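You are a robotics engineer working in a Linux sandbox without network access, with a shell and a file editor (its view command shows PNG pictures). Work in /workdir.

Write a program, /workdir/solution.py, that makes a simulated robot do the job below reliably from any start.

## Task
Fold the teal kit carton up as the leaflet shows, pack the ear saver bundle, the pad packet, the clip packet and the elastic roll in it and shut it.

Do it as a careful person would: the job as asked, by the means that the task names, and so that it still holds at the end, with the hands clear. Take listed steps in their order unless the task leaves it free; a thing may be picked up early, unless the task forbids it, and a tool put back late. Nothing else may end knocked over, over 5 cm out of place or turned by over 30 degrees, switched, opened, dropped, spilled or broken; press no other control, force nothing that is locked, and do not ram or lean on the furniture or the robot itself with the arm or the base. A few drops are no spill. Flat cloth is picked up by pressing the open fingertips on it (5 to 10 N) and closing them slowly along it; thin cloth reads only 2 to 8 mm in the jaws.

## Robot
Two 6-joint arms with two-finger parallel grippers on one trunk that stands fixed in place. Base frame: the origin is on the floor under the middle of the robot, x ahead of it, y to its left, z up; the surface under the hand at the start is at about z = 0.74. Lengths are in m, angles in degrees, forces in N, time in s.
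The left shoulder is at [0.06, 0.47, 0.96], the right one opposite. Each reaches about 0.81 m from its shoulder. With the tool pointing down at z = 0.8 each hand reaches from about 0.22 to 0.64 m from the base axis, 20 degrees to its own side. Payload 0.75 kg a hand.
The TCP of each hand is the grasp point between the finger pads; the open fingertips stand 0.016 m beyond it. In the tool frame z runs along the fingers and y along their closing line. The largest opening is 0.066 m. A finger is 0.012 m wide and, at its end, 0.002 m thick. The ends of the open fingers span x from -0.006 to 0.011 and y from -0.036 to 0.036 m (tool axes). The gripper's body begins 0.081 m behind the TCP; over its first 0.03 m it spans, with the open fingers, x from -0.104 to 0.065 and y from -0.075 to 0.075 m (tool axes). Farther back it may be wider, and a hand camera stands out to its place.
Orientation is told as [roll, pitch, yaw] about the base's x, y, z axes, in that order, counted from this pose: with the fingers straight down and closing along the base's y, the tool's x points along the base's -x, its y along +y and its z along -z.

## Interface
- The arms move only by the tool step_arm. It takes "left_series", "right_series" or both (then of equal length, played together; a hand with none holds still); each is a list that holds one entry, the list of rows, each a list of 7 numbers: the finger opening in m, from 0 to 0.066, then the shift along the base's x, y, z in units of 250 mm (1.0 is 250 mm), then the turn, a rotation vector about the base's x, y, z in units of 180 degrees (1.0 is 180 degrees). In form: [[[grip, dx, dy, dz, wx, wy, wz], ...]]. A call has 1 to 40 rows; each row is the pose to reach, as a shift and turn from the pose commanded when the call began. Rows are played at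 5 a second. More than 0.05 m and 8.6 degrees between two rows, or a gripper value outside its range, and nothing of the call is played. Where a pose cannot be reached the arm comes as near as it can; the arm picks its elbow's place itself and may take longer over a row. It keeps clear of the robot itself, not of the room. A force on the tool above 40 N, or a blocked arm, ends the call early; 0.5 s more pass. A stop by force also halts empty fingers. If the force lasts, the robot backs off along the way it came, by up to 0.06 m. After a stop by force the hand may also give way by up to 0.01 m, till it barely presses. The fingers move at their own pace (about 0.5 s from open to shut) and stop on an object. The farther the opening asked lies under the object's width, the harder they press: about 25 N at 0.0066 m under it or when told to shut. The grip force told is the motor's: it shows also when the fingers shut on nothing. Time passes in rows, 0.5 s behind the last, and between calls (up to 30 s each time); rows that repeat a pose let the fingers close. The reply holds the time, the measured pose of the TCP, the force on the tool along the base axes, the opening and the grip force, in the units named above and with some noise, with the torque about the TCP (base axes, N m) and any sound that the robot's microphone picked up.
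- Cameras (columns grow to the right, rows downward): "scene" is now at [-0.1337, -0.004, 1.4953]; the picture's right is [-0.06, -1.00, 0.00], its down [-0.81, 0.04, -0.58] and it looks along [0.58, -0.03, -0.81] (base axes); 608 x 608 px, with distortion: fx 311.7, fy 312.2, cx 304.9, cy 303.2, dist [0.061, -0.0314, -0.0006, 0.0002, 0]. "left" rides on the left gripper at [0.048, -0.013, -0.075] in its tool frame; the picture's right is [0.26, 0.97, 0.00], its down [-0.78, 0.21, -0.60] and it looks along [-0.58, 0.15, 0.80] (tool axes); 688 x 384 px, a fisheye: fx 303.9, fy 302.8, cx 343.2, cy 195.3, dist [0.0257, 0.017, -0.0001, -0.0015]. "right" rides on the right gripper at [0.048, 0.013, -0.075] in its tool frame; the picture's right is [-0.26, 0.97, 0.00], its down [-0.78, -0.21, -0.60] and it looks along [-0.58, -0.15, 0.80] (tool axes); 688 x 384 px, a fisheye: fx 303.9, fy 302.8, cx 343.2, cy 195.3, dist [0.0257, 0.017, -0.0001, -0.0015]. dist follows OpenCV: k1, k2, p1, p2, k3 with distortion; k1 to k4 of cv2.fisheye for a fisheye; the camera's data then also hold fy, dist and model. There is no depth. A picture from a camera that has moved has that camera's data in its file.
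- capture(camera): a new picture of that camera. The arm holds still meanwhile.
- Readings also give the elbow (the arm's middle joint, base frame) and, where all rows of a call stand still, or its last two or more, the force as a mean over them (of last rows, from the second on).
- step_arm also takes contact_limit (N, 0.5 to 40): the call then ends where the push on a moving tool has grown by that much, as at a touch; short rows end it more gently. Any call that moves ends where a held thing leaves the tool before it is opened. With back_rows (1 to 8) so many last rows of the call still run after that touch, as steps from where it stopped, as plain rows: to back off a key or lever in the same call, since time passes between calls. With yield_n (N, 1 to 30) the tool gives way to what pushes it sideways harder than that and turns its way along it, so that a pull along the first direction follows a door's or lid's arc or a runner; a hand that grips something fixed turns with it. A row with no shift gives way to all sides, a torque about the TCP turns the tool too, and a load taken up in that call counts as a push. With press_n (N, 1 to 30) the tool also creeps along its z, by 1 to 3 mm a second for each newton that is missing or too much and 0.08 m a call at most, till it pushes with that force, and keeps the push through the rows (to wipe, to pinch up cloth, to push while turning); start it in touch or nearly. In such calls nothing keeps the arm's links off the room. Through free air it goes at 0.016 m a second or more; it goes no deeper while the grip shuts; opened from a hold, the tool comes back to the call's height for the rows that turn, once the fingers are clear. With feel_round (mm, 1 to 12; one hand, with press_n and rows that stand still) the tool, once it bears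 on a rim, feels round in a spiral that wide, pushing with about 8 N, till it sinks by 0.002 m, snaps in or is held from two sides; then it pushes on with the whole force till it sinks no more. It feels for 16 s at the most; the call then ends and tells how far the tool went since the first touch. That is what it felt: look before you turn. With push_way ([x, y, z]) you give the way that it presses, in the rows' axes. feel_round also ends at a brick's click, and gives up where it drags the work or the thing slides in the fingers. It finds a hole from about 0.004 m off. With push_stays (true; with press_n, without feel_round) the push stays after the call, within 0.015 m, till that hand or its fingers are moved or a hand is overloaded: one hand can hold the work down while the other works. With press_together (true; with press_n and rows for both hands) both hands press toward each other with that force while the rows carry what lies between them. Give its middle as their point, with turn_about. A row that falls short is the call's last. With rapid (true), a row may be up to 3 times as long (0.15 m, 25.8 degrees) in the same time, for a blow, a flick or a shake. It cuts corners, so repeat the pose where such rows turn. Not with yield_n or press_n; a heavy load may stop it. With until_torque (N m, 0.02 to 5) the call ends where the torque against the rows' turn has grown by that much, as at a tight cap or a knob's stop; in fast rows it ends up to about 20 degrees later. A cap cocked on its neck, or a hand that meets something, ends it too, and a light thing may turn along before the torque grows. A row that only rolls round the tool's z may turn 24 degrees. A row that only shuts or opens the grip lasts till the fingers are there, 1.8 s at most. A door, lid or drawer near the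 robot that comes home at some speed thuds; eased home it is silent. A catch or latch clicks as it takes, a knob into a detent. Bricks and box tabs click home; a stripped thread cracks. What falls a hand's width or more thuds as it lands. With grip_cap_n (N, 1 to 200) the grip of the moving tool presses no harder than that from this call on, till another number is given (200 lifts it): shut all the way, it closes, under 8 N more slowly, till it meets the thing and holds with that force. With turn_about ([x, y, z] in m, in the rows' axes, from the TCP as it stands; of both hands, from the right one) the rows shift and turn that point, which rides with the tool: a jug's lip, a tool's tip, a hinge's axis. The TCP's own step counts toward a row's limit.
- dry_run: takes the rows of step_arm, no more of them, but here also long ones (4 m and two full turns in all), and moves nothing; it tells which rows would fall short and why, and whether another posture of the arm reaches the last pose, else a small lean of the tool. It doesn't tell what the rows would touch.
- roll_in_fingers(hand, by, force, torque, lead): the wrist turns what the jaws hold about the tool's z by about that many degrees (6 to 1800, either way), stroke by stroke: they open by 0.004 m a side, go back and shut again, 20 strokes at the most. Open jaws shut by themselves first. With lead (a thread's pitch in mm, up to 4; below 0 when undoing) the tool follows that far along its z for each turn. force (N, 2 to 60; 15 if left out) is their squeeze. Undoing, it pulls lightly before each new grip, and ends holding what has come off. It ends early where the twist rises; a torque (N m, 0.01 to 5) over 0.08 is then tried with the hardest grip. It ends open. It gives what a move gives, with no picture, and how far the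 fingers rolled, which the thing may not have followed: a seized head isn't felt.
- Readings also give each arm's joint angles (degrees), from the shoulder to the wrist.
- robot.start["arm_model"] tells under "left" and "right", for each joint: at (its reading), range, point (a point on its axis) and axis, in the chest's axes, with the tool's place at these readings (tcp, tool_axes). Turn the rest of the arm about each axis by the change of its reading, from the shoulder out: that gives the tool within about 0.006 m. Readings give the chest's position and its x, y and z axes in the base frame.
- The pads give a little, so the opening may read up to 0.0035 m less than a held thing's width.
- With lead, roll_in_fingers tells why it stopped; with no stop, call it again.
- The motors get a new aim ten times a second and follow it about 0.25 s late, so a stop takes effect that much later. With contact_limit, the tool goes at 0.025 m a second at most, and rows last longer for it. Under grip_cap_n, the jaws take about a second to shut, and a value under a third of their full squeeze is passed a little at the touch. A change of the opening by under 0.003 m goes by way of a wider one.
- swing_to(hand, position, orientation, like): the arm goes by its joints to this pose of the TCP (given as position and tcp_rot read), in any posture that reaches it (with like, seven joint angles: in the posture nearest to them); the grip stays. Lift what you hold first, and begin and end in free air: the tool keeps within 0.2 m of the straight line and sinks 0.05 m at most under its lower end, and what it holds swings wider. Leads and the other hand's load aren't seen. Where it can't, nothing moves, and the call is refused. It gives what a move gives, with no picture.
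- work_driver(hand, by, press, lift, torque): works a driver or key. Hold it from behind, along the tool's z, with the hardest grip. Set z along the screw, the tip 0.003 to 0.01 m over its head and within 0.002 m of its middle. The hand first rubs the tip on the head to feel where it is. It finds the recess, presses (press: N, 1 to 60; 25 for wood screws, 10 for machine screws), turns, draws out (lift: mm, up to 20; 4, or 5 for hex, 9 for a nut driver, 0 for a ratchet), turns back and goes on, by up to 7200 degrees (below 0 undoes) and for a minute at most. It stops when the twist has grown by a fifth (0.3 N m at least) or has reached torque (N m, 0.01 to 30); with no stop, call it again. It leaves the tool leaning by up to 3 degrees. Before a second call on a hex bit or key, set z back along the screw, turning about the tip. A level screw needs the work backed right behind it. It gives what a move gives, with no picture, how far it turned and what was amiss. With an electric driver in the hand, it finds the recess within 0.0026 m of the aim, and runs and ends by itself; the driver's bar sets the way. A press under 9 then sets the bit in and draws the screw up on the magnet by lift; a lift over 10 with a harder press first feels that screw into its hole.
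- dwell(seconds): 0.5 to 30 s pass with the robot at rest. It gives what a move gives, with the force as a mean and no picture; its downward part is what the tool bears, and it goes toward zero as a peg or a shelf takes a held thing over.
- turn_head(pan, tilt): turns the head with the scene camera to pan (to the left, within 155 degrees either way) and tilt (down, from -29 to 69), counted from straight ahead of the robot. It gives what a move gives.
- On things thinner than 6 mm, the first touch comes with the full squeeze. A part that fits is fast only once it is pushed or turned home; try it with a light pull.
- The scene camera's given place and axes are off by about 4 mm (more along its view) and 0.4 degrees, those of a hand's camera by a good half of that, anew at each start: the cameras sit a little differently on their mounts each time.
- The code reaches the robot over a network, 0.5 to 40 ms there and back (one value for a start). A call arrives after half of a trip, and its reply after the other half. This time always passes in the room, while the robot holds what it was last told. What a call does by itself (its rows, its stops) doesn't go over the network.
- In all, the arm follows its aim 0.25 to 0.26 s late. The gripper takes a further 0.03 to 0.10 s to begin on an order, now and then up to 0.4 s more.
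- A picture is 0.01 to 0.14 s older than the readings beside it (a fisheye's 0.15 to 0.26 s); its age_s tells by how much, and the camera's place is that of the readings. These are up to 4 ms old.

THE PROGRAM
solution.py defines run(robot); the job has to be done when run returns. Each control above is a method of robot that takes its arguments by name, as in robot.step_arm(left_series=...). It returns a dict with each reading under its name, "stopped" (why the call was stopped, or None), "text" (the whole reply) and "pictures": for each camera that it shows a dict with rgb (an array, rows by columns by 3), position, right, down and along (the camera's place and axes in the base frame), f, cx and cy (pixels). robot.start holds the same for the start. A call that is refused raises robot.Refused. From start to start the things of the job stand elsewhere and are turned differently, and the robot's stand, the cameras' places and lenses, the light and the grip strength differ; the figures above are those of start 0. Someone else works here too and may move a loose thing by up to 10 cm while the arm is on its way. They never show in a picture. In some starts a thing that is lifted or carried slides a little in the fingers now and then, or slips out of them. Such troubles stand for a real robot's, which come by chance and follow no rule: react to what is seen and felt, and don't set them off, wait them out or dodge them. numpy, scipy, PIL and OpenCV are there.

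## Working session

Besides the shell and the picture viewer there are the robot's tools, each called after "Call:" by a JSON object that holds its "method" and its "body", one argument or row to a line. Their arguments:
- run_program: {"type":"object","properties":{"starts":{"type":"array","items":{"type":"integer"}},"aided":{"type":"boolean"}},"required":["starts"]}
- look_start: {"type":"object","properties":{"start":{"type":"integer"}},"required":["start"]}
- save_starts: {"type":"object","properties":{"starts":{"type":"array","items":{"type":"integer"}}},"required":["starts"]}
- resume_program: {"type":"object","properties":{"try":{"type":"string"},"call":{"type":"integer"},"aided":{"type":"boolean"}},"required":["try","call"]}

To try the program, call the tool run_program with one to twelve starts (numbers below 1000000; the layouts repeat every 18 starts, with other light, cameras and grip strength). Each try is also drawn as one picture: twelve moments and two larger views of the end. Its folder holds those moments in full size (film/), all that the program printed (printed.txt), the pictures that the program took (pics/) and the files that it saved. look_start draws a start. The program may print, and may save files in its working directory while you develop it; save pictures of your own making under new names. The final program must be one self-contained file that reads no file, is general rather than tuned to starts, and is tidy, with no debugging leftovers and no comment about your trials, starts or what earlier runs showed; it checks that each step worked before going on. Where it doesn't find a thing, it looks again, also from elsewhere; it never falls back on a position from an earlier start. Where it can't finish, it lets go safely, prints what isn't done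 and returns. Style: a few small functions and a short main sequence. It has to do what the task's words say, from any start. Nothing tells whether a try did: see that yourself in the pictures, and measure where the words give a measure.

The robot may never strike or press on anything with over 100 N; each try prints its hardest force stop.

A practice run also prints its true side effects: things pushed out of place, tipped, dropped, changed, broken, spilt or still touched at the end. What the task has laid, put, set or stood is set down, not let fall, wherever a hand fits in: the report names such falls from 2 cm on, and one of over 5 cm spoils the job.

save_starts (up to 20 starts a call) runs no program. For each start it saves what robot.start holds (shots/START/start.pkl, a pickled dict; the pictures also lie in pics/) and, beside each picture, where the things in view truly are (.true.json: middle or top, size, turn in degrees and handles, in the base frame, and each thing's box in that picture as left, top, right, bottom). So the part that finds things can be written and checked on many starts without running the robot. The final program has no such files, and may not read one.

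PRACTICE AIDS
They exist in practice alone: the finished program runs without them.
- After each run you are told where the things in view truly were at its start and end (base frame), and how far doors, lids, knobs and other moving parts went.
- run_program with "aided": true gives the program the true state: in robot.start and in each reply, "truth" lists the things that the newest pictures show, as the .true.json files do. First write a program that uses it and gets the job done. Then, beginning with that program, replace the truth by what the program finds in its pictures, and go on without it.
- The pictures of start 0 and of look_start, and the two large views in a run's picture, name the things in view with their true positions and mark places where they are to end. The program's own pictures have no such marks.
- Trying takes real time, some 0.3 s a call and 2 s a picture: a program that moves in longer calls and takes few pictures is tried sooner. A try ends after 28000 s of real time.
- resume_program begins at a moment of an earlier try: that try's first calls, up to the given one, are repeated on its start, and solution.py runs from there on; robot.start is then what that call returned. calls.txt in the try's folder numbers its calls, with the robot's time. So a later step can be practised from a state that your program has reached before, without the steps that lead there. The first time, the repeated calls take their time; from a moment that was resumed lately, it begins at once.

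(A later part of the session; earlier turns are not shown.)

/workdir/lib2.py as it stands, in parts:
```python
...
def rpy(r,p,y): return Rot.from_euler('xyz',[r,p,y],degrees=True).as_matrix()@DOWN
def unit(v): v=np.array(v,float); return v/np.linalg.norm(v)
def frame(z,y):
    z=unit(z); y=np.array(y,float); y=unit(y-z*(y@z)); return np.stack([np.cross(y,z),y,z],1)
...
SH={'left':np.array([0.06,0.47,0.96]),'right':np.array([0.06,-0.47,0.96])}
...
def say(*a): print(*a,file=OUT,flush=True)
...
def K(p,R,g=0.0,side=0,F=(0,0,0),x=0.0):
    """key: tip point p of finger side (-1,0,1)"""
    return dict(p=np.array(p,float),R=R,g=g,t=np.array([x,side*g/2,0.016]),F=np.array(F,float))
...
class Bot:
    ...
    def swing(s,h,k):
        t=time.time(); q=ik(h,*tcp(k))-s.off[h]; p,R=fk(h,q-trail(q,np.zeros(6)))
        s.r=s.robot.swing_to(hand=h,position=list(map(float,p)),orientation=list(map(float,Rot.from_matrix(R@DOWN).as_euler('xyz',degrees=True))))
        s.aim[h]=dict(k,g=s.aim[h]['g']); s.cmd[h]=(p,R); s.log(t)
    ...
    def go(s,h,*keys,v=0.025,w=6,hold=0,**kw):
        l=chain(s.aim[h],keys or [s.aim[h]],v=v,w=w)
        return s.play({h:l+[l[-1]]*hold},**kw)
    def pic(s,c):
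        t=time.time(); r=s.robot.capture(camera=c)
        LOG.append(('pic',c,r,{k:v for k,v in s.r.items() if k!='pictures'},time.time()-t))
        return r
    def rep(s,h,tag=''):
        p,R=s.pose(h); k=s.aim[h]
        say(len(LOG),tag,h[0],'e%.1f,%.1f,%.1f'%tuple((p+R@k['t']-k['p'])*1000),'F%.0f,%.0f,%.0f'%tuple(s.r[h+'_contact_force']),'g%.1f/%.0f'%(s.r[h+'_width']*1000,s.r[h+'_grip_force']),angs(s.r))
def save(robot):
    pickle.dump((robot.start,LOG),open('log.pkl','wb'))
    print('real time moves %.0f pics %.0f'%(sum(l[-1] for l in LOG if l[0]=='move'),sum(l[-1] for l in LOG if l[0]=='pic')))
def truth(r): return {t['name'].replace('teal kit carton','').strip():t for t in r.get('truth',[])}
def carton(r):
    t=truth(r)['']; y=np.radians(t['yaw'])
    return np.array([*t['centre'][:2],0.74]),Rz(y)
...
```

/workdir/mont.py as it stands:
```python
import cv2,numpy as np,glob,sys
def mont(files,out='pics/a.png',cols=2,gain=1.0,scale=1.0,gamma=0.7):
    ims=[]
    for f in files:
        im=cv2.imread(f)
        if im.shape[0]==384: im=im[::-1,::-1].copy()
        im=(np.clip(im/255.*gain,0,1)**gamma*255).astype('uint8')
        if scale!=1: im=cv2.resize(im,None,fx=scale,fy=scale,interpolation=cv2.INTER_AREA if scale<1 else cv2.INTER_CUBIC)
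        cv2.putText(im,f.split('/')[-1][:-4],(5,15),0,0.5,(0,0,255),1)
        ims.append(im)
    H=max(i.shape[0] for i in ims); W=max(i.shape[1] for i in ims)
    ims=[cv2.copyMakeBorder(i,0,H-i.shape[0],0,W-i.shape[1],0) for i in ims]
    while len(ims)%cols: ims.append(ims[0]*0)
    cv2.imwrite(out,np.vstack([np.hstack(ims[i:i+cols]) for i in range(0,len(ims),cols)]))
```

```bash
cd /workdir && cat $(ls -d runs/*|tail -1)/out.txt
```

```text
5 roll -3 cap 9 r e-4.0,0.5,0.6 F2,7,16 g56.9/5 rs=5.2 C396,-115,741/157/0
6 roll 10 cap 13 r e-5.4,0.9,0.4 F2,9,16 g54.7/10 rs=19 C396,-114,741/157/0
7 roll 18 cap 17 r e-7.4,1.6,0.2 F-5,2,15 g49.9/17 rs=26.1 C397,-115,741/157/0
8 roll 48 cap 19 r e-8.4,2.6,2.2 F-2,4,20 g49.2/17 rs=56.2 C397,-115,741/157/0
9 back r e-3.3,1.3,3.0 F-4,-1,7 g47.3/8 rs=36.2 C404,-118,741/156/0
11 up r e0.3,0.3,-0.3 F1,1,-2 g65.3/0 rs=26 C407,-120,741/156/0
14 roll 0 cap 12 r e-4.0,3.3,3.7 F-5,-2,10 g38.9/7 rs=26.1 C410,-122,741/156/0
16 up r e-0.3,0.6,0.1 F1,3,-2 g55.4/0 rs=26.4 C411,-122,741/156/0
19 roll 0 cap 12 r e-2.9,2.3,3.7 F3,10,13 g38.9/7 rs=26 C413,-124,741/156/0
21 up r e-0.2,-0.3,0.3 F-2,-2,-2 g60.7/0 rs=26.4 C413,-124,741/156/0
24 roll 0 cap 12 r e-3.0,2.8,4.2 F-3,-2,13 g37.9/3 rs=25.9 C416,-125,741/155/0
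26 up r e-0.4,0.9,0.1 F4,6,-1 g59.8/0 rs=25.9 C416,-126,741/156/0
29 roll 0 cap 12 r e0.9,-0.2,2.7 F2,3,11 g41.0/11 rs=25 C418,-127,741/155/0
30 roll 8 cap 18 r e-3.7,2.2,3.4 F-7,-4,10 g40.8/11 rs=33.4 C418,-127,741/155/0
31 roll 48 cap 30 r e-0.0,1.1,5.8 F-1,-2,14 g40.8/11 rs=73.4 C418,-127,741/155/0
32 back r e-1.5,2.3,5.6 F-1,0,10 g40.1/9 rs=54 C419,-127,741/155/0
34 up r e0.3,-0.1,0.4 F4,4,-1 g57.1/0 rs=35.2 C419,-127,741/155/0
37 roll 0 cap 12 r e-1.2,2.2,4.4 F5,9,15 g35.8/8 rs=35.7 C421,-127,741/155/0
38 roll 8 cap 18 r e-3.2,3.6,5.2 F-1,1,12 g35.5/8 rs=44.1 C421,-127,741/155/0
39 roll 48 cap 30 r e1.0,2.3,7.0 F5,3,15 g35.8/9 rs=83.7 C421,-127,741/155/0
40 back r e-1.0,3.0,6.4 F-3,-0,10 g35.0/9 rs=65 C421,-127,741/155/0
42 up r e0.7,0.6,0.9 F-0,-2,-2 g52.1/0 rs=41.1 C424,-129,741/155/0
45 roll -3 cap 9 r e0.4,-1.6,0.2 F13,5,15 g56.9/8 rs=41 C424,-130,741/155/0
46 roll 10 cap 13 r e-0.3,-3.4,0.2 F14,4,14 g55.4/11 ls=13.8 rs=40.9 C423,-130,741/154/0
47 roll 18 cap 17 r e-3.5,-2.4,-1.8 F4,3,14 g40.3/0 rs=40.8 C422,-130,741/154/0
49 up r e-1.1,-0.7,0.2 F-3,-0,-2 g65.8/0 rs=40.7 C417,-128,741/154/0
52 roll -3 cap 9 r e1.2,-2.0,0.2 F10,3,14 g58.8/8 rs=40.7 C419,-128,741/154/0
53 roll 10 cap 13 r e-1.0,-3.0,0.3 F5,1,15 g58.1/11 ls=14.4 rs=40.7 C417,-128,741/154/0
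54 roll 18 cap 17 r e-4.3,-1.5,-2.0 F3,3,12 g40.8/0 rs=40.6 C417,-129,741/154/0
56 up r e-1.1,-0.5,1.5 F-10,-6,-2 g66.0/0 rs=40.6 C412,-126,741/154/0
59 roll -3 cap 9 r e0.6,-2.0,0.2 F11,3,12 g58.6/8 rs=40.6 C413,-127,741/154/0
60 roll 10 cap 13 r e-0.9,-3.0,0.4 F3,-1,14 g57.6/11 ls=14.3 rs=40.5 C412,-128,741/153/0
61 roll 18 cap 17 r e-4.6,-2.1,-1.9 F1,1,13 g41.0/0 rs=40.5 C411,-128,741/153/0
63 up r e-0.6,-0.8,0.6 F5,2,1 g66.0/0 rs=40.5 C407,-125,741/153/0
66 roll -3 cap 9 r e-0.1,-1.9,0.3 F13,4,16 g58.1/8 rs=40.5 C407,-125,741/153/0
67 roll 10 cap 13 r e-0.3,-2.9,0.3 F3,0,13 g57.1/12 ls=14.2 rs=40.5 C407,-126,741/153/0
68 roll 18 cap 17 r e-4.1,-1.6,-1.6 F6,5,13 g41.5/0 rs=40.4 C406,-125,741/153/0
70 up r e-2.0,-1.1,0.7 F-11,-5,-3 g66.0/0 rs=40.4 C401,-123,741/153/0
73 roll -3 cap 9 r e0.7,-2.7,0.4 F10,4,15 g57.8/9 rs=40.4 C403,-124,741/153/0
74 roll 10 cap 13 r e-0.0,-3.7,0.2 F-2,-3,15 g56.9/11 ls=14.1 rs=40.4 C401,-124,741/152/0
75 roll 18 cap 17 r e-3.2,-2.7,-2.0 F-1,-1,12 g40.6/0 rs=40.3 C402,-124,741/152/0
77 up r e-2.1,-0.6,2.0 F-12,-6,-2 g66.0/0 rs=40.3 C397,-122,741/152/0
80 roll -3 cap 9 r e0.3,-2.6,0.3 F-1,-1,14 g58.3/9 rs=40.3 C398,-123,741/152/0
81 roll 10 cap 13 r e-0.5,-3.6,0.5 F6,1,13 g57.4/10 ls=14.3 rs=40.3 C397,-123,741/152/0
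82 roll 18 cap 17 r e-3.8,-2.0,-1.7 F-4,-3,12 g40.6/0 rs=40.3 C396,-123,741/152/0
84 up r e-1.0,0.6,0.9 F-0,-0,-1 g66.0/0 rs=40.3 C393,-122,741/152/0
```

```bash
cd /workdir && ls runs/018_start7/pics runs/005_start7/pics runs/009_start7/pics | grep png | tr '\n' ' '; python -c "
from mont import *
import glob
f=sorted(glob.glob('runs/018_start7/pics/0*.png'))
mont(f[-4:],cols=2,gamma=0.55)"
```

```text
000_left.png 000_right.png 000_scene.png 050_left.png 052_left.png 054_left.png 057_left.png 059_left.png 062_left.png 064_left.png 066_left.png 069_left.png 071_left.png 072_right.png 073_scene.png 000_left.png 000_right.png 000_scene.png 003_scene.png 009_right.png 017_right.png 028_right.png 033_right.png 022_right.png 036_left.png 058_left.png 059_right.png 
```

View /workdir/pics/a.png

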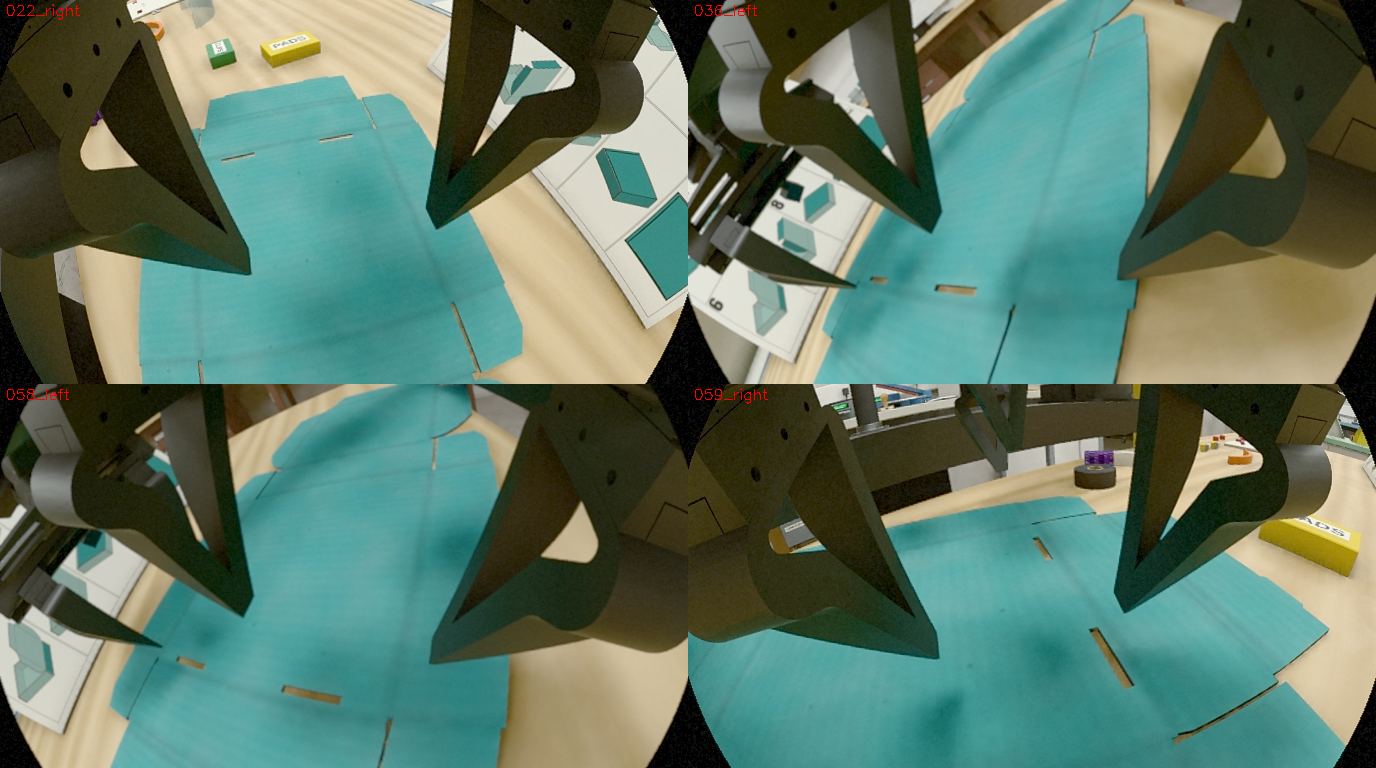

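```bash
cd /workdir && tail -2 runs/019_start7/calls.txt; cat > e13.py <<'E'
OFF={'left':[0.84,-0.27,0.21,-1.79,1.38,1.02],'right':[1.4,0.0,0.1,-2.74,-0.84,0.5]}
def run(robot):
    try: main(robot)
    finally: save(robot)
def main(robot):
    b=Bot(robot,OFF); h='right'; sx=1
    b.swing('right',K([0.33,-0.15,0.92],rpy(0,0,62)))
    b.pic('right'); b.r=robot.dwell(seconds=0.5)
    o,C=carton(b.r); n=C[:,0]*sx; H=o+C@[0.0965*sx,0.03,0.0015]
    def gr(th,g,up,out=0.0,F=0):
        c,s=np.cos(np.radians(th)),np.sin(np.radians(th)); w=n*c+UP*s; m=n*s-UP*c
        return K(H+w*up+m*(out+g/2),frame(-w,m*sx),g,0,-UP*F)
    b.go(h,gr(90,0.058,0.07,-0.008),gr(90,0.058,0.004,-0.008))
    b.go(h,*[gr(90,g,0.002,-0.002,8) for g in np.arange(0.044,-0.001,-0.004).clip(0)],grip_cap_n=200,hold=2); b.rep(h,'grip')
    for top,hold in ((110,0),(110,20),(145,0)):
        b.go(h,*[gr(a,0,0.004,0,4) for a in np.linspace(90,top,8)]); b.rep(h,'fold %d'%top); say(b.r[h+'_moment'])
        if hold: b.r=robot.dwell(seconds=hold); b.rep(h,'held'); say(b.r[h+'_moment'])
        b.go(h,gr(90,0,0.004)); b.go(h,gr(90,0.04,0.005,-0.004),hold=3); b.rep(h,'let go')
        if top<140: b.go(h,gr(90,0.02,0.004),gr(90,0.0,0.004),hold=3); b.rep(h,'grip')
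    b.go(h,gr(90,0.04,0.08),gr(90,0.0,0.1))
    o,C=carton(b.r); n=C[:,0]*sx; H=o+C@[0.0965*sx,0.0,0.0015]
    P=o+C@[0.0,-0.085,0.003]; Rl=frame(C[:,1]*0.7-UP,-C[:,0])
    b.swing('left',K(P+UP*0.08,Rl,0.066)); b.go('left',K(P+UP*0.008,Rl,0.066)); b.go('left',K(P+UP*0.003,Rl,0.066,F=-UP*16),v=0.003); b.rep('left','hold')
    def sw(th,out=0.0,f=0):
        c,s=np.cos(np.radians(th)),np.sin(np.radians(th)); m=n*s-UP*c
        return K(H+(n*c+UP*s)*0.042+m*(0.0015+out),frame(-UP-C[:,1]*0.35,n*sx),0.066,-1,-m*f)
    def sw(th,out=0.0,f=0):
        c,s=np.cos(np.radians(th)),np.sin(np.radians(th)); m=n*s-UP*c
        return K(H+(n*c+UP*s)*0.04+m*(0.0035+out),frame(-UP-C[:,1]*0.35,n*sx),0.0,0,-m*f)
    b.go(h,dict(sw(55),p=sw(55)['p']+UP*0.05),sw(55)); th=55
    for top in (100,130,150,165,180):
        b.go(h,*[sw(t,0,max(0,t-70)*0.15) for t in np.linspace(th,top,int((top-th)/8)+2)]); b.rep(h,'sweep %d'%top); th=top
    b.pic('left')
    b.go(h,*[sw(t) for t in np.linspace(th,60,12)]); b.rep(h,'back')
    b.r=robot.dwell(seconds=10); b.rep(h,'wait')
E
cat lib2.py e13.py > solution.py
```

```text
99 183.4 s step_arm
100 183.4 s capture
```

Call:
{"method": "resume_program", "body": {
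  "try": "019_start7",
  "call": 56,
  "aided": true
}}

```text
start 7: the program ran to its end; ended at 191 s after 32 calls; force stops 0; side effects: none; picture: runs/020_start7/film.png
truly, at the start (base frame, m): teal kit carton middle [0.392, -0.112, 0.741], turned 157.0 degrees; ear saver bundle middle [0.268, 0.258, 0.75], turned 41.0 degrees; teal kit carton inside top [0.392, -0.113, 0.743], turned 157.0 degrees; pad packet middle [0.545, 0.148, 0.751], turned -6.0 degrees; clip packet middle [0.456, 0.219, 0.751], turned -101.0 degrees; elastic roll middle [0.308, 0.144, 0.75], turned 180.0 degrees; teal kit carton right side middle [0.279, -0.064, 0.741], turned to 0.0 degrees (shut 90.0, open 0.0); teal kit carton right front ear middle [0.329, 0.054, 0.741], turned to -0.0 degrees (shut 90.0, open 0.0); shield visor middle [0.499, 0.49, 0.82], turned -93.0 degrees; wide pad middle [0.245, 0.38, 0.749], turned -85.0 degrees; teal kit carton front wall middle [0.442, 0.006, 0.741], turned to -0.0 degrees (shut 90.0, open 0.0); chin guard middle [0.391, 0.49, 0.747], turned -88.0 degrees; teal kit carton right back ear middle [0.229, -0.182, 0.741], turned to 0.0 degrees (shut 90.0, open 0.0); teal kit carton wall top middle [0.454, 0.034, 0.741], turned to -0.0 degrees (shut 90.0, open 0.0); wide pad middle [0.245, 0.45, 0.749], turned -88.0 degrees; teal kit carton inner wall middle [0.465, 0.061, 0.741], turned to 0.0 degrees (shut 90.0, open 0.0)
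truly, at the end (base frame, m): teal kit carton middle [0.515, -0.168, 0.741], turned 159.0 degrees; ear saver bundle middle [0.268, 0.258, 0.75], turned 41.0 degrees; teal kit carton inside top [0.514, -0.17, 0.743], turned 159.0 degrees; pad packet middle [0.545, 0.148, 0.751], turned -6.0 degrees; clip packet middle [0.456, 0.219, 0.751], turned -101.0 degrees; elastic roll middle [0.308, 0.144, 0.75], turned 180.0 degrees; teal kit carton right front ear middle [0.452, -0.007, 0.758], turned to -0.1 degrees (shut 90.0, open 0.0); teal kit carton right side middle [0.406, -0.126, 0.758], turned to 39.6 degrees (shut 90.0, open 0.0); teal kit carton front wall middle [0.561, -0.048, 0.742], turned to 0.0 degrees (shut 90.0, open 0.0); teal kit carton wall top middle [0.572, -0.021, 0.742], turned to -0.0 degrees (shut 90.0, open 0.0); teal kit carton inner wall middle [0.582, 0.007, 0.742], turned to -0.0 degrees (shut 90.0, open 0.0); teal kit carton right back ear middle [0.36, -0.245, 0.758], turned to -0.8 degrees (shut 90.0, open 0.0); teal kit carton left front ear middle [0.676, -0.093, 0.742], turned to -0.0 degrees (shut 90.0, open 0.0); teal kit carton left side middle [0.63, -0.212, 0.742], turned to 0.7 degrees (shut 90.0, open 0.0); teal kit carton back wall middle [0.469, -0.288, 0.742], turned to 0.0 degrees (shut 90.0, open 0.0); teal kit carton right lid wing middle [0.318, -0.366, 0.742], turned to 0.1 degrees (shut 90.0, open 0.0)
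truly, parts that move: teal kit carton right side turns from 90 (shut) to 0 (open) degrees: 0 at the start, 0 to 132.9 on the way, 39.6 at the end; teal kit carton right front ear turns from 90 (shut) to 0 (open) degrees: -0 at the start, -0.1 to 0.3 on the way, -0.1 at the end; teal kit carton front wall turns from 90 (shut) to 0 (open) degrees: -0 at the start, -0 to 0.3 on the way, 0 at the end; teal kit carton right back ear turns from 90 (shut) to 0 (open) degrees: 0 at the start, -0.8 to 0 on the way, -0.8 at the end; teal kit carton wall top turns from 90 (shut) to 0 (open) degrees: -0 at the start, -0 to -0 on the way, -0 at the end; teal kit carton inner wall turns from 90 (shut) to 0 (open) degrees: 0 at the start, 0 to 0 on the way, -0 at the end; teal kit carton back wall turns from 90 (shut) to 0 (open) degrees: -0 at the start, -0.3 to 0.7 on the way, 0 at the end; teal kit carton left side turns from 90 (shut) to 0 (open) degrees: 0 at the start, 0 to 2.7 on the way, 0.7 at the end
real time moves 88 pics 3
```

```bash
cd /workdir && cat $(ls -d runs/*|tail -1)/out.txt
```

```text
4 grip r e-5.0,0.9,0.1 F-2,2,5 g2.9/14 rs=84 C422,-129,741/155/0
5 fold 110 r e-0.9,-0.4,-0.7 F0,1,1 g2.6/13 rs=103.2 C425,-130,742/155/0
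[-0.17, -0.34, -0.11]
7 let go r e0.6,-0.4,-2.9 F3,3,-4 g40.3/0 rs=53.4 C428,-131,742/155/0
8 grip r e-1.2,-0.0,0.1 F0,1,-0 g2.9/13 rs=84.6 C424,-129,742/155/0
9 fold 110 r e-1.8,-0.5,-0.5 F-3,-2,2 g2.9/14 rs=103.6 C424,-130,742/155/0
[-0.21, 0.14, -0.02]
9 held r e-0.7,-0.4,-0.6 F-0,-0,2 g2.9/13 rs=103.5 C425,-130,742/155/0
[-0.14, -0.09, -0.05]
11 let go r e1.0,-1.0,-2.8 F4,2,-4 g40.3/0 rs=60.5 C425,-130,741/155/0
12 grip r e-1.4,0.0,0.1 F-3,-4,-1 g1.9/29 rs=88.7 C423,-130,743/155/1
13 fold 145 r e4.1,3.1,10.3 F-4,-0,13 g2.6/29 rs=132.9 rbe=-0.8 bw=0.7 ls=2.7 C430,-130,746/154/3
[-1.52, -2.21, -0.47]
15 let go r e0.6,-0.3,-2.4 F4,4,-2 g39.8/0 rs=70.9 rbe=-0.8 ls=1.2 C425,-130,742/155/0
LIMIT left [-42.2  74.   13.3 -34.2  76.9  74.3] [-42.2  80.8  13.3 -33.5  82.5  78.1]
    left hand out of reach, approached as far as the arm can row 1 (row 1: joint 2 at its end (1 is at the shoulder); short by 0.01 m and 0.0 degrees)
STOP None
LIMIT left [-42.2  68.   13.3 -34.5  75.7  77. ] [-41.6  81.2  26.9 -34.   78.7  79.4]
    left hand out of reach, approached as far as the arm can row 8 (row 8: joint 2 at its end (1 is at the shoulder); short by 0.005 m and 0.0 degrees)
STOP None
21 hold l e-2.0,0.3,-13.3 F24,-22,-8 g66.0/0 rs=70.9 rbe=-0.8 ls=1.2 C425,-130,742/155/0
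23 sweep 100 r e6.4,-3.5,0.3 F-3,-2,-3 g0.0/22 rs=68 rbe=-0.8 ls=1.2 C458,-152,741/152/0
24 sweep 130 r e6.5,-8.1,-2.9 F-6,-5,-0 g0.0/23 rs=53.9 rbe=-0.8 ls=0.9 C491,-164,741/154/0
25 sweep 150 r e2.5,-9.2,-8.6 F1,2,2 g0.0/23 rs=31.9 rbe=-0.8 ls=0.9 C509,-169,742/157/0
26 sweep 165 r e-3.5,-10.5,-12.2 F3,4,5 g0.0/23 rs=17.8 rbe=-0.8 ls=0.7 C514,-169,742/159/0
27 sweep 180 r e-5.3,-9.3,-2.0 F-10,-12,23 g0.0/22 rs=17.9 rbe=-0.8 ls=0.7 C514,-169,742/159/0
29 back r e0.8,-0.4,-0.3 F4,5,-2 g0.0/23 rs=39.6 rbe=-0.8 ls=0.7 C515,-168,741/159/0
29 wait r e0.3,-0.1,0.1 F2,2,-2 g0.0/23 rs=39.6 rbe=-0.8 ls=0.7 C515,-168,741/159/0
```

```bash
cd /workdir && sed -n 70,78p runs/020_start7/calls.txt; cat > e14.py <<'E'
OFF={'left':[0.84,-0.27,0.21,-1.79,1.38,1.02],'right':[1.4,0.0,0.1,-2.74,-0.84,0.5]}
def run(robot):
    try: main(robot)
    finally: save(robot)
def main(robot):
    b=Bot(robot,OFF); h='right'; sx=1
    b.swing('right',K([0.35,-0.15,0.88],rpy(0,0,62)))
    b.pic('right'); b.r=robot.dwell(seconds=0.5)
    o,C=carton(b.r); n=C[:,0]*sx; H=o+C@[0.0965*sx,0.03,0.0015]
    def sw(th,lean,P=0,up=0,g=0.036):
        c,s=np.cos(np.radians(th)),np.sin(np.radians(th)); m=n*s-UP*c; w=n*c+UP*s; z=n*np.sin(np.radians(lean))-UP*np.cos(np.radians(lean))
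        return K(H+w*0.0533+m*0.0015+(z if th<135 else -w)*0.012+UP*up,frame(z,n*sx),g,sx,-UP*P)
    th=truth(b.r)['right side']['now']
    b.go(h,sw(th,45,0,0.03),sw(th,45,0,0.005)); b.rep(h,'above')
    b.go(h,sw(th+3,45,8),v=0.003); b.rep(h,'press'); th+=3
    for top in (90,110,135):
        b.go(h,*[sw(t,45,8) for t in np.linspace(th,top,4)]); b.rep(h,'vault %d'%top); th=top
    b.go(h,sw(145,0,8)); b.rep(h,'upright'); th=145
    for top in (160,170,180):
        b.go(h,*[sw(t,0,10) for t in np.linspace(th,top,3)]); b.rep(h,'press %d'%top); th=top
    b.pic(h)
    b.go(h,sw(160,0,0,g=0.066),sw(135,0,0,g=0.066),sw(110,0,0,0.01,g=0.066),sw(100,0,0,0.04,g=0.066)); b.rep(h,'back')
    t=time.time(); b.r=robot.dwell(seconds=20); b.rep(h,'wait %.0f'%(time.time()-t))
E
cat lib2.py e14.py > solution.py
```

```text
70 148.0 s step_arm
71 151.9 s step_arm
72 154.9 s step_arm
73 156.6 s step_arm
74 158.8 s step_arm
75 161.0 s swing_to
76 161.8 s step_arm
77 162.6 s swing_to
78 164.7 s step_arm
```

Call:
{"method": "resume_program", "body": {
  "try": "020_start7",
  "call": 74,
  "aided": true
}}

```text
start 7: the program ran to its end; ended at 200 s after 15 calls; force stops 0; side effects: none; picture: runs/021_start7/film.png
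truly, at the start (base frame, m): teal kit carton middle [0.392, -0.112, 0.741], turned 157.0 degrees; ear saver bundle middle [0.268, 0.258, 0.75], turned 41.0 degrees; teal kit carton inside top [0.392, -0.113, 0.743], turned 157.0 degrees; pad packet middle [0.545, 0.148, 0.751], turned -6.0 degrees; clip packet middle [0.456, 0.219, 0.751], turned -101.0 degrees; elastic roll middle [0.308, 0.144, 0.75], turned 180.0 degrees; teal kit carton right side middle [0.279, -0.064, 0.741], turned to 0.0 degrees (shut 90.0, open 0.0); teal kit carton right front ear middle [0.329, 0.054, 0.741], turned to -0.0 degrees (shut 90.0, open 0.0); shield visor middle [0.499, 0.49, 0.82], turned -93.0 degrees; wide pad middle [0.245, 0.38, 0.749], turned -85.0 degrees; teal kit carton front wall middle [0.442, 0.006, 0.741], turned to -0.0 degrees (shut 90.0, open 0.0); chin guard middle [0.391, 0.49, 0.747], turned -88.0 degrees; teal kit carton right back ear middle [0.229, -0.182, 0.741], turned to 0.0 degrees (shut 90.0, open 0.0); teal kit carton wall top middle [0.454, 0.034, 0.741], turned to -0.0 degrees (shut 90.0, open 0.0); wide pad middle [0.245, 0.45, 0.749], turned -88.0 degrees; teal kit carton inner wall middle [0.465, 0.061, 0.741], turned to 0.0 degrees (shut 90.0, open 0.0)
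truly, at the end (base frame, m): teal kit carton middle [0.499, -0.158, 0.741], turned 158.0 degrees; ear saver bundle middle [0.268, 0.258, 0.75], turned 41.0 degrees; teal kit carton inside top [0.498, -0.16, 0.743], turned 158.0 degrees; pad packet middle [0.545, 0.148, 0.751], turned -6.0 degrees; clip packet middle [0.456, 0.219, 0.751], turned -101.0 degrees; elastic roll middle [0.308, 0.144, 0.75], turned 180.0 degrees; teal kit carton right side middle [0.395, -0.117, 0.763], turned to 55.4 degrees (shut 90.0, open 0.0); teal kit carton right back ear middle [0.348, -0.236, 0.763], turned to -0.8 degrees (shut 90.0, open 0.0); teal kit carton right front ear middle [0.442, 0.001, 0.763], turned to -0.1 degrees (shut 90.0, open 0.0); teal kit carton back wall middle [0.452, -0.278, 0.742], turned to 0.0 degrees (shut 90.0, open 0.0); teal kit carton front wall middle [0.546, -0.039, 0.742], turned to 0.2 degrees (shut 90.0, open 0.0); teal kit carton right lid wing middle [0.3, -0.354, 0.742], turned to 0.1 degrees (shut 90.0, open 0.0); teal kit carton wall top middle [0.557, -0.011, 0.742], turned to -0.0 degrees (shut 90.0, open 0.0); teal kit carton inner wall middle [0.568, 0.016, 0.742], turned to -0.0 degrees (shut 90.0, open 0.0); teal kit carton left side middle [0.614, -0.204, 0.742], turned to 0.8 degrees (shut 90.0, open 0.0); teal kit carton lid middle [0.406, -0.392, 0.741], turned to -0.0 degrees (shut 90.0, open 0.0)
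truly, parts that move: teal kit carton right side turns from 90 (shut) to 0 (open) degrees: 0 at the start, 0 to 132.9 on the way, 55.4 at the end; teal kit carton right front ear turns from 90 (shut) to 0 (open) degrees: -0 at the start, -0.1 to 0.3 on the way, -0.1 at the end; teal kit carton front wall turns from 90 (shut) to 0 (open) degrees: -0 at the start, -0 to 0.2 on the way, 0.2 at the end; teal kit carton right back ear turns from 90 (shut) to 0 (open) degrees: 0 at the start, -0.8 to 0 on the way, -0.8 at the end; teal kit carton wall top turns from 90 (shut) to 0 (open) degrees: -0 at the start, -0 to -0 on the way, -0 at the end; teal kit carton inner wall turns from 90 (shut) to 0 (open) degrees: 0 at the start, 0 to 0 on the way, -0 at the end; teal kit carton back wall turns from 90 (shut) to 0 (open) degrees: 0 at the start, -0.3 to 0.7 on the way, 0 at the end; teal kit carton right lid wing turns from 90 (shut) to 0 (open) degrees: 0.1 at the start, 0.1 to 0.1 on the way, 0.1 at the end
real time moves 23 pics 3
```

```bash
cd /workdir && cat $(ls -d runs/*|tail -1)/out.txt
```

```text
3 above r e-0.1,0.1,-0.4 F1,1,-1 g36.0/0 rs=70.9 rbe=-0.8 ls=1.2 lbe=0.9 C425,-130,742/155/0
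4 press r e-1.5,0.7,-1.7 F3,5,3 g36.7/2 rs=62.8 rbe=-0.8 ls=1.2 C429,-134,741/155/0
5 vault 90 r e-3.5,-0.8,-4.3 F-10,-6,4 g36.5/2 rs=63 rbe=-0.8 ls=1.2 C441,-142,741/154/0
6 vault 110 r e-4.6,1.3,-1.8 F-3,1,4 g37.2/4 rs=62.9 rbe=-0.8 ls=1.2 C456,-149,741/154/0
7 vault 135 r e-4.8,6.3,9.1 F-11,-3,14 g38.4/7 rs=62.1 rbe=-0.8 ls=0.9 C473,-152,741/154/0
8 upright r e-3.2,-4.6,-8.4 F1,0,-3 g36.0/0 rs=55.2 rbe=-0.8 ls=0.9 C491,-158,741/157/0
9 press 160 r e-4.9,-5.4,-9.5 F3,2,-2 g36.0/0 rs=55.2 rbe=-0.8 ls=0.9 C491,-158,741/157/0
10 press 170 r e-4.1,-3.8,-6.3 F-4,-4,1 g36.0/0 rs=55.3 rbe=-0.8 ls=0.9 C491,-158,741/157/0
11 press 180 r e-3.7,-2.6,0.6 F-12,-10,9 g35.5/0 rs=55.3 rbe=-0.8 ls=0.9 C492,-157,741/157/0
13 back r e0.7,-0.5,0.0 F5,5,-1 g66.0/0 rs=55.4 rbe=-0.8 ls=0.8 C499,-158,741/158/0
13 wait 16 r e0.3,-0.7,0.3 F2,3,-1 g66.0/0 rs=55.4 rbe=-0.8 ls=0.8 C499,-158,741/158/0
```

```bash
cd /workdir && cat > e15.py <<'E'
OFF={'left':[0.84,-0.27,0.21,-1.79,1.38,1.02],'right':[1.4,0.0,0.1,-2.74,-0.84,0.5]}
def run(robot):
    try: main(robot)
    finally: save(robot)
def reachR(h,p,lean):
    a=unit((p-SH[h])*[1,1,0]); l=np.radians(lean); return frame(a*np.sin(l)-UP*np.cos(l),np.cross(UP,a))
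def main(robot):
    b=Bot(robot,OFF); h='right'; sx=1
    b.swing('right',K([0.33,-0.17,0.88],rpy(0,0,62)))
    b.pic('right'); b.r=robot.dwell(seconds=0.5)
    o,C=carton(b.r); n=C[:,0]*sx; H=o+C@[0.0965*sx,-0.04,0.0015]
    P=o+C@[0.0,-0.085,0.003]; Rl=reachR('left',P,40)
    b.swing('left',K(P+UP*0.09,Rl,0.066)); b.go('left',K(P+UP*0.01,Rl,0.066)); b.go('left',K(P+UP*0.005,Rl,0.066,F=-UP*16),v=0.003); b.rep('left','hold')
    def sw(th,out=0.0,f=0):
        c,s=np.cos(np.radians(th)),np.sin(np.radians(th)); m=n*s-UP*c
        return K(H+(n*c+UP*s)*0.04+m*(0.0035+out),frame(-UP-C[:,1]*0.7,n*sx),0.0,0,-m*f)
    b.go(h,dict(sw(52),p=sw(52)['p']+UP*0.05),sw(52)); th=52
    for top in (100,130,150,165,180):
        b.go(h,*[sw(t,0,max(0,t-70)*0.1) for t in np.linspace(th,top,int((top-th)/8)+2)]); b.rep(h,'sweep %d'%top); th=top
    b.pic('left')
    b.go(h,*[sw(t) for t in np.linspace(th,60,12)]); b.rep(h,'back')
    b.r=robot.dwell(seconds=10); b.rep(h,'wait')
E
cat lib2.py e15.py > solution.py
```

```text
(no output)
```

Call:
{"method": "resume_program", "body": {
  "try": "020_start7",
  "call": 74,
  "aided": true
}}

```text
start 7: the program ran to its end; ended at 193 s after 17 calls; force stops 2, the hardest at 40 N; side effects: kit box is still touched; kit box right side is still touched; picture: runs/022_start7/film.png
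truly, at the start (base frame, m): teal kit carton middle [0.392, -0.112, 0.741], turned 157.0 degrees; ear saver bundle middle [0.268, 0.258, 0.75], turned 41.0 degrees; teal kit carton inside top [0.392, -0.113, 0.743], turned 157.0 degrees; pad packet middle [0.545, 0.148, 0.751], turned -6.0 degrees; clip packet middle [0.456, 0.219, 0.751], turned -101.0 degrees; elastic roll middle [0.308, 0.144, 0.75], turned 180.0 degrees; teal kit carton right side middle [0.279, -0.064, 0.741], turned to 0.0 degrees (shut 90.0, open 0.0); teal kit carton right front ear middle [0.329, 0.054, 0.741], turned to -0.0 degrees (shut 90.0, open 0.0); shield visor middle [0.499, 0.49, 0.82], turned -93.0 degrees; wide pad middle [0.245, 0.38, 0.749], turned -85.0 degrees; teal kit carton front wall middle [0.442, 0.006, 0.741], turned to -0.0 degrees (shut 90.0, open 0.0); chin guard middle [0.391, 0.49, 0.747], turned -88.0 degrees; teal kit carton right back ear middle [0.229, -0.182, 0.741], turned to 0.0 degrees (shut 90.0, open 0.0); teal kit carton wall top middle [0.454, 0.034, 0.741], turned to -0.0 degrees (shut 90.0, open 0.0); wide pad middle [0.245, 0.45, 0.749], turned -88.0 degrees; teal kit carton inner wall middle [0.465, 0.061, 0.741], turned to 0.0 degrees (shut 90.0, open 0.0)
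truly, at the end (base frame, m): teal kit carton middle [0.502, -0.096, 0.742], turned -179.0 degrees; ear saver bundle middle [0.268, 0.258, 0.75], turned 41.0 degrees; teal kit carton inside top [0.502, -0.098, 0.744], turned -179.0 degrees; clip packet middle [0.456, 0.219, 0.751], turned -101.0 degrees; elastic roll middle [0.308, 0.144, 0.75], turned 180.0 degrees; teal kit carton front wall middle [0.501, 0.032, 0.743], turned to 0.0 degrees (shut 90.0, open 0.0); teal kit carton right side middle [0.399, -0.098, 0.768], turned to 74.8 degrees (shut 90.0, open 0.0); teal kit carton right front ear middle [0.385, 0.027, 0.766], turned to -24.6 degrees (shut 90.0, open 0.0); teal kit carton wall top middle [0.5, 0.062, 0.744], turned to 0.1 degrees (shut 90.0, open 0.0); teal kit carton inner wall middle [0.5, 0.092, 0.744], turned to -0.0 degrees (shut 90.0, open 0.0); teal kit carton left side middle [0.625, -0.094, 0.743], turned to 0.9 degrees (shut 90.0, open 0.0); teal kit carton left front ear middle [0.624, 0.033, 0.744], turned to 0.2 degrees (shut 90.0, open 0.0); teal kit carton back wall middle [0.504, -0.224, 0.742], turned to 0.4 degrees (shut 90.0, open 0.0); teal kit carton left back ear middle [0.627, -0.222, 0.742], turned to 0.7 degrees (shut 90.0, open 0.0); teal kit carton right lid wing middle [0.393, -0.352, 0.742], turned to 0.1 degrees (shut 90.0, open 0.0); teal kit carton lid middle [0.506, -0.347, 0.742], turned to 0.0 degrees (shut 90.0, open 0.0)
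truly, parts that move: teal kit carton right side turns from 90 (shut) to 0 (open) degrees: 0 at the start, 0 to 104 on the way, 74.8 at the end; teal kit carton right front ear turns from 90 (shut) to 0 (open) degrees: -0 at the start, -55.1 to -0 on the way, -24.6 at the end; teal kit carton front wall turns from 90 (shut) to 0 (open) degrees: -0 at the start, -0 to 0.1 on the way, 0 at the end; teal kit carton right back ear turns from 90 (shut) to 0 (open) degrees: 0 at the start, -0.8 to 0 on the way, -0.8 at the end; teal kit carton wall top turns from 90 (shut) to 0 (open) degrees: -0 at the start, -0 to 0.1 on the way, 0.1 at the end; teal kit carton inner wall turns from 90 (shut) to 0 (open) degrees: 0 at the start, 0 to 0 on the way, -0 at the end; teal kit carton back wall turns from 90 (shut) to 0 (open) degrees: -0.2 at the start, -0.2 to 0.4 on the way, 0.4 at the end; teal kit carton left side turns from 90 (shut) to 0 (open) degrees: 1.2 at the start, 0.9 to 1.2 on the way, 0.9 at the end
real time moves 35 pics 4
```

```bash
cd /workdir && cat $(ls -d runs/*|tail -1)/out.txt
```

```text
5 hold l e0.3,0.8,2.0 F12,-16,10 g66.0/0 rs=70.8 rbe=-0.8 ls=1.2 C425,-130,741/155/0
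LIMIT right [ 48.   15.4 101.9   0.    5.8 -75.7] [ 55.5  30.6 112.6  68.   62.7 -14. ]
LIMIT right [ 51.   29.6 111.1  57.8   5.8 -75.7] [ 55.5  30.6 112.5  68.    9.4 -68.1]
7 sweep 100 r e-0.0,3.8,4.9 F-4,2,0 g0.0/23 rs=103.3 rfe=-54.4 ls=1.2 rbe=-0.8 lbe=0.9 C425,-129,741/155/0
8 sweep 130 r e-13.4,15.1,12.4 F-20,0,12 g0.0/22 rs=104 rfe=-55.1 ls=1.2 rbe=-0.8 lbe=0.9 C430,-126,741/155/0
STOP stopped in row 4 (right hand): the force on the tool passed its limit at 40 N (the readings are from after the stop); the commanded pose is now the measured one
refused it found no way there; nothing moved
9 sweep 150 r e0.0,0.0,0.0 F2,5,-1 g0.0/0 rs=99 rfe=-48.6 ls=1.2 rbe=-0.8 lbe=0.9 C436,-123,741/156/0
STOP stopped in row 5 (right hand): the force on the tool passed its limit at 40 N (the readings are from after the stop); the commanded pose is now the measured one
11 sweep 165 r e-1.2,1.5,-8.0 F8,10,-11 g0.0/0 rs=79.7 rfe=-28 rbe=-0.8 ls=1 lbe=0.7 C485,-112,742/171/0
12 sweep 180 r e-11.3,5.2,0.7 F-8,-1,13 g0.0/0 rs=80.5 rfe=-25.6 rbe=-0.8 ls=0.9 lbe=0.7 C503,-96,741/-179/0
LIMIT right [ 46.   29.6 108.   57.8   6.4 -95. ] [ 54.9  36.5 112.4  79.4  11.1 -68.1]
14 back r e0.0,-0.2,0.2 F-1,-0,1 g0.0/0 rs=75.1 rfe=-25 ls=0.9 rbe=-0.8 lbe=0.7 C503,-96,742/-179/0
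14 wait r e0.3,0.0,1.0 F0,1,-1 g0.0/0 rs=74.8 rfe=-24.6 ls=0.9 rbe=-0.8 lbe=0.7 C502,-96,742/-179/0
```

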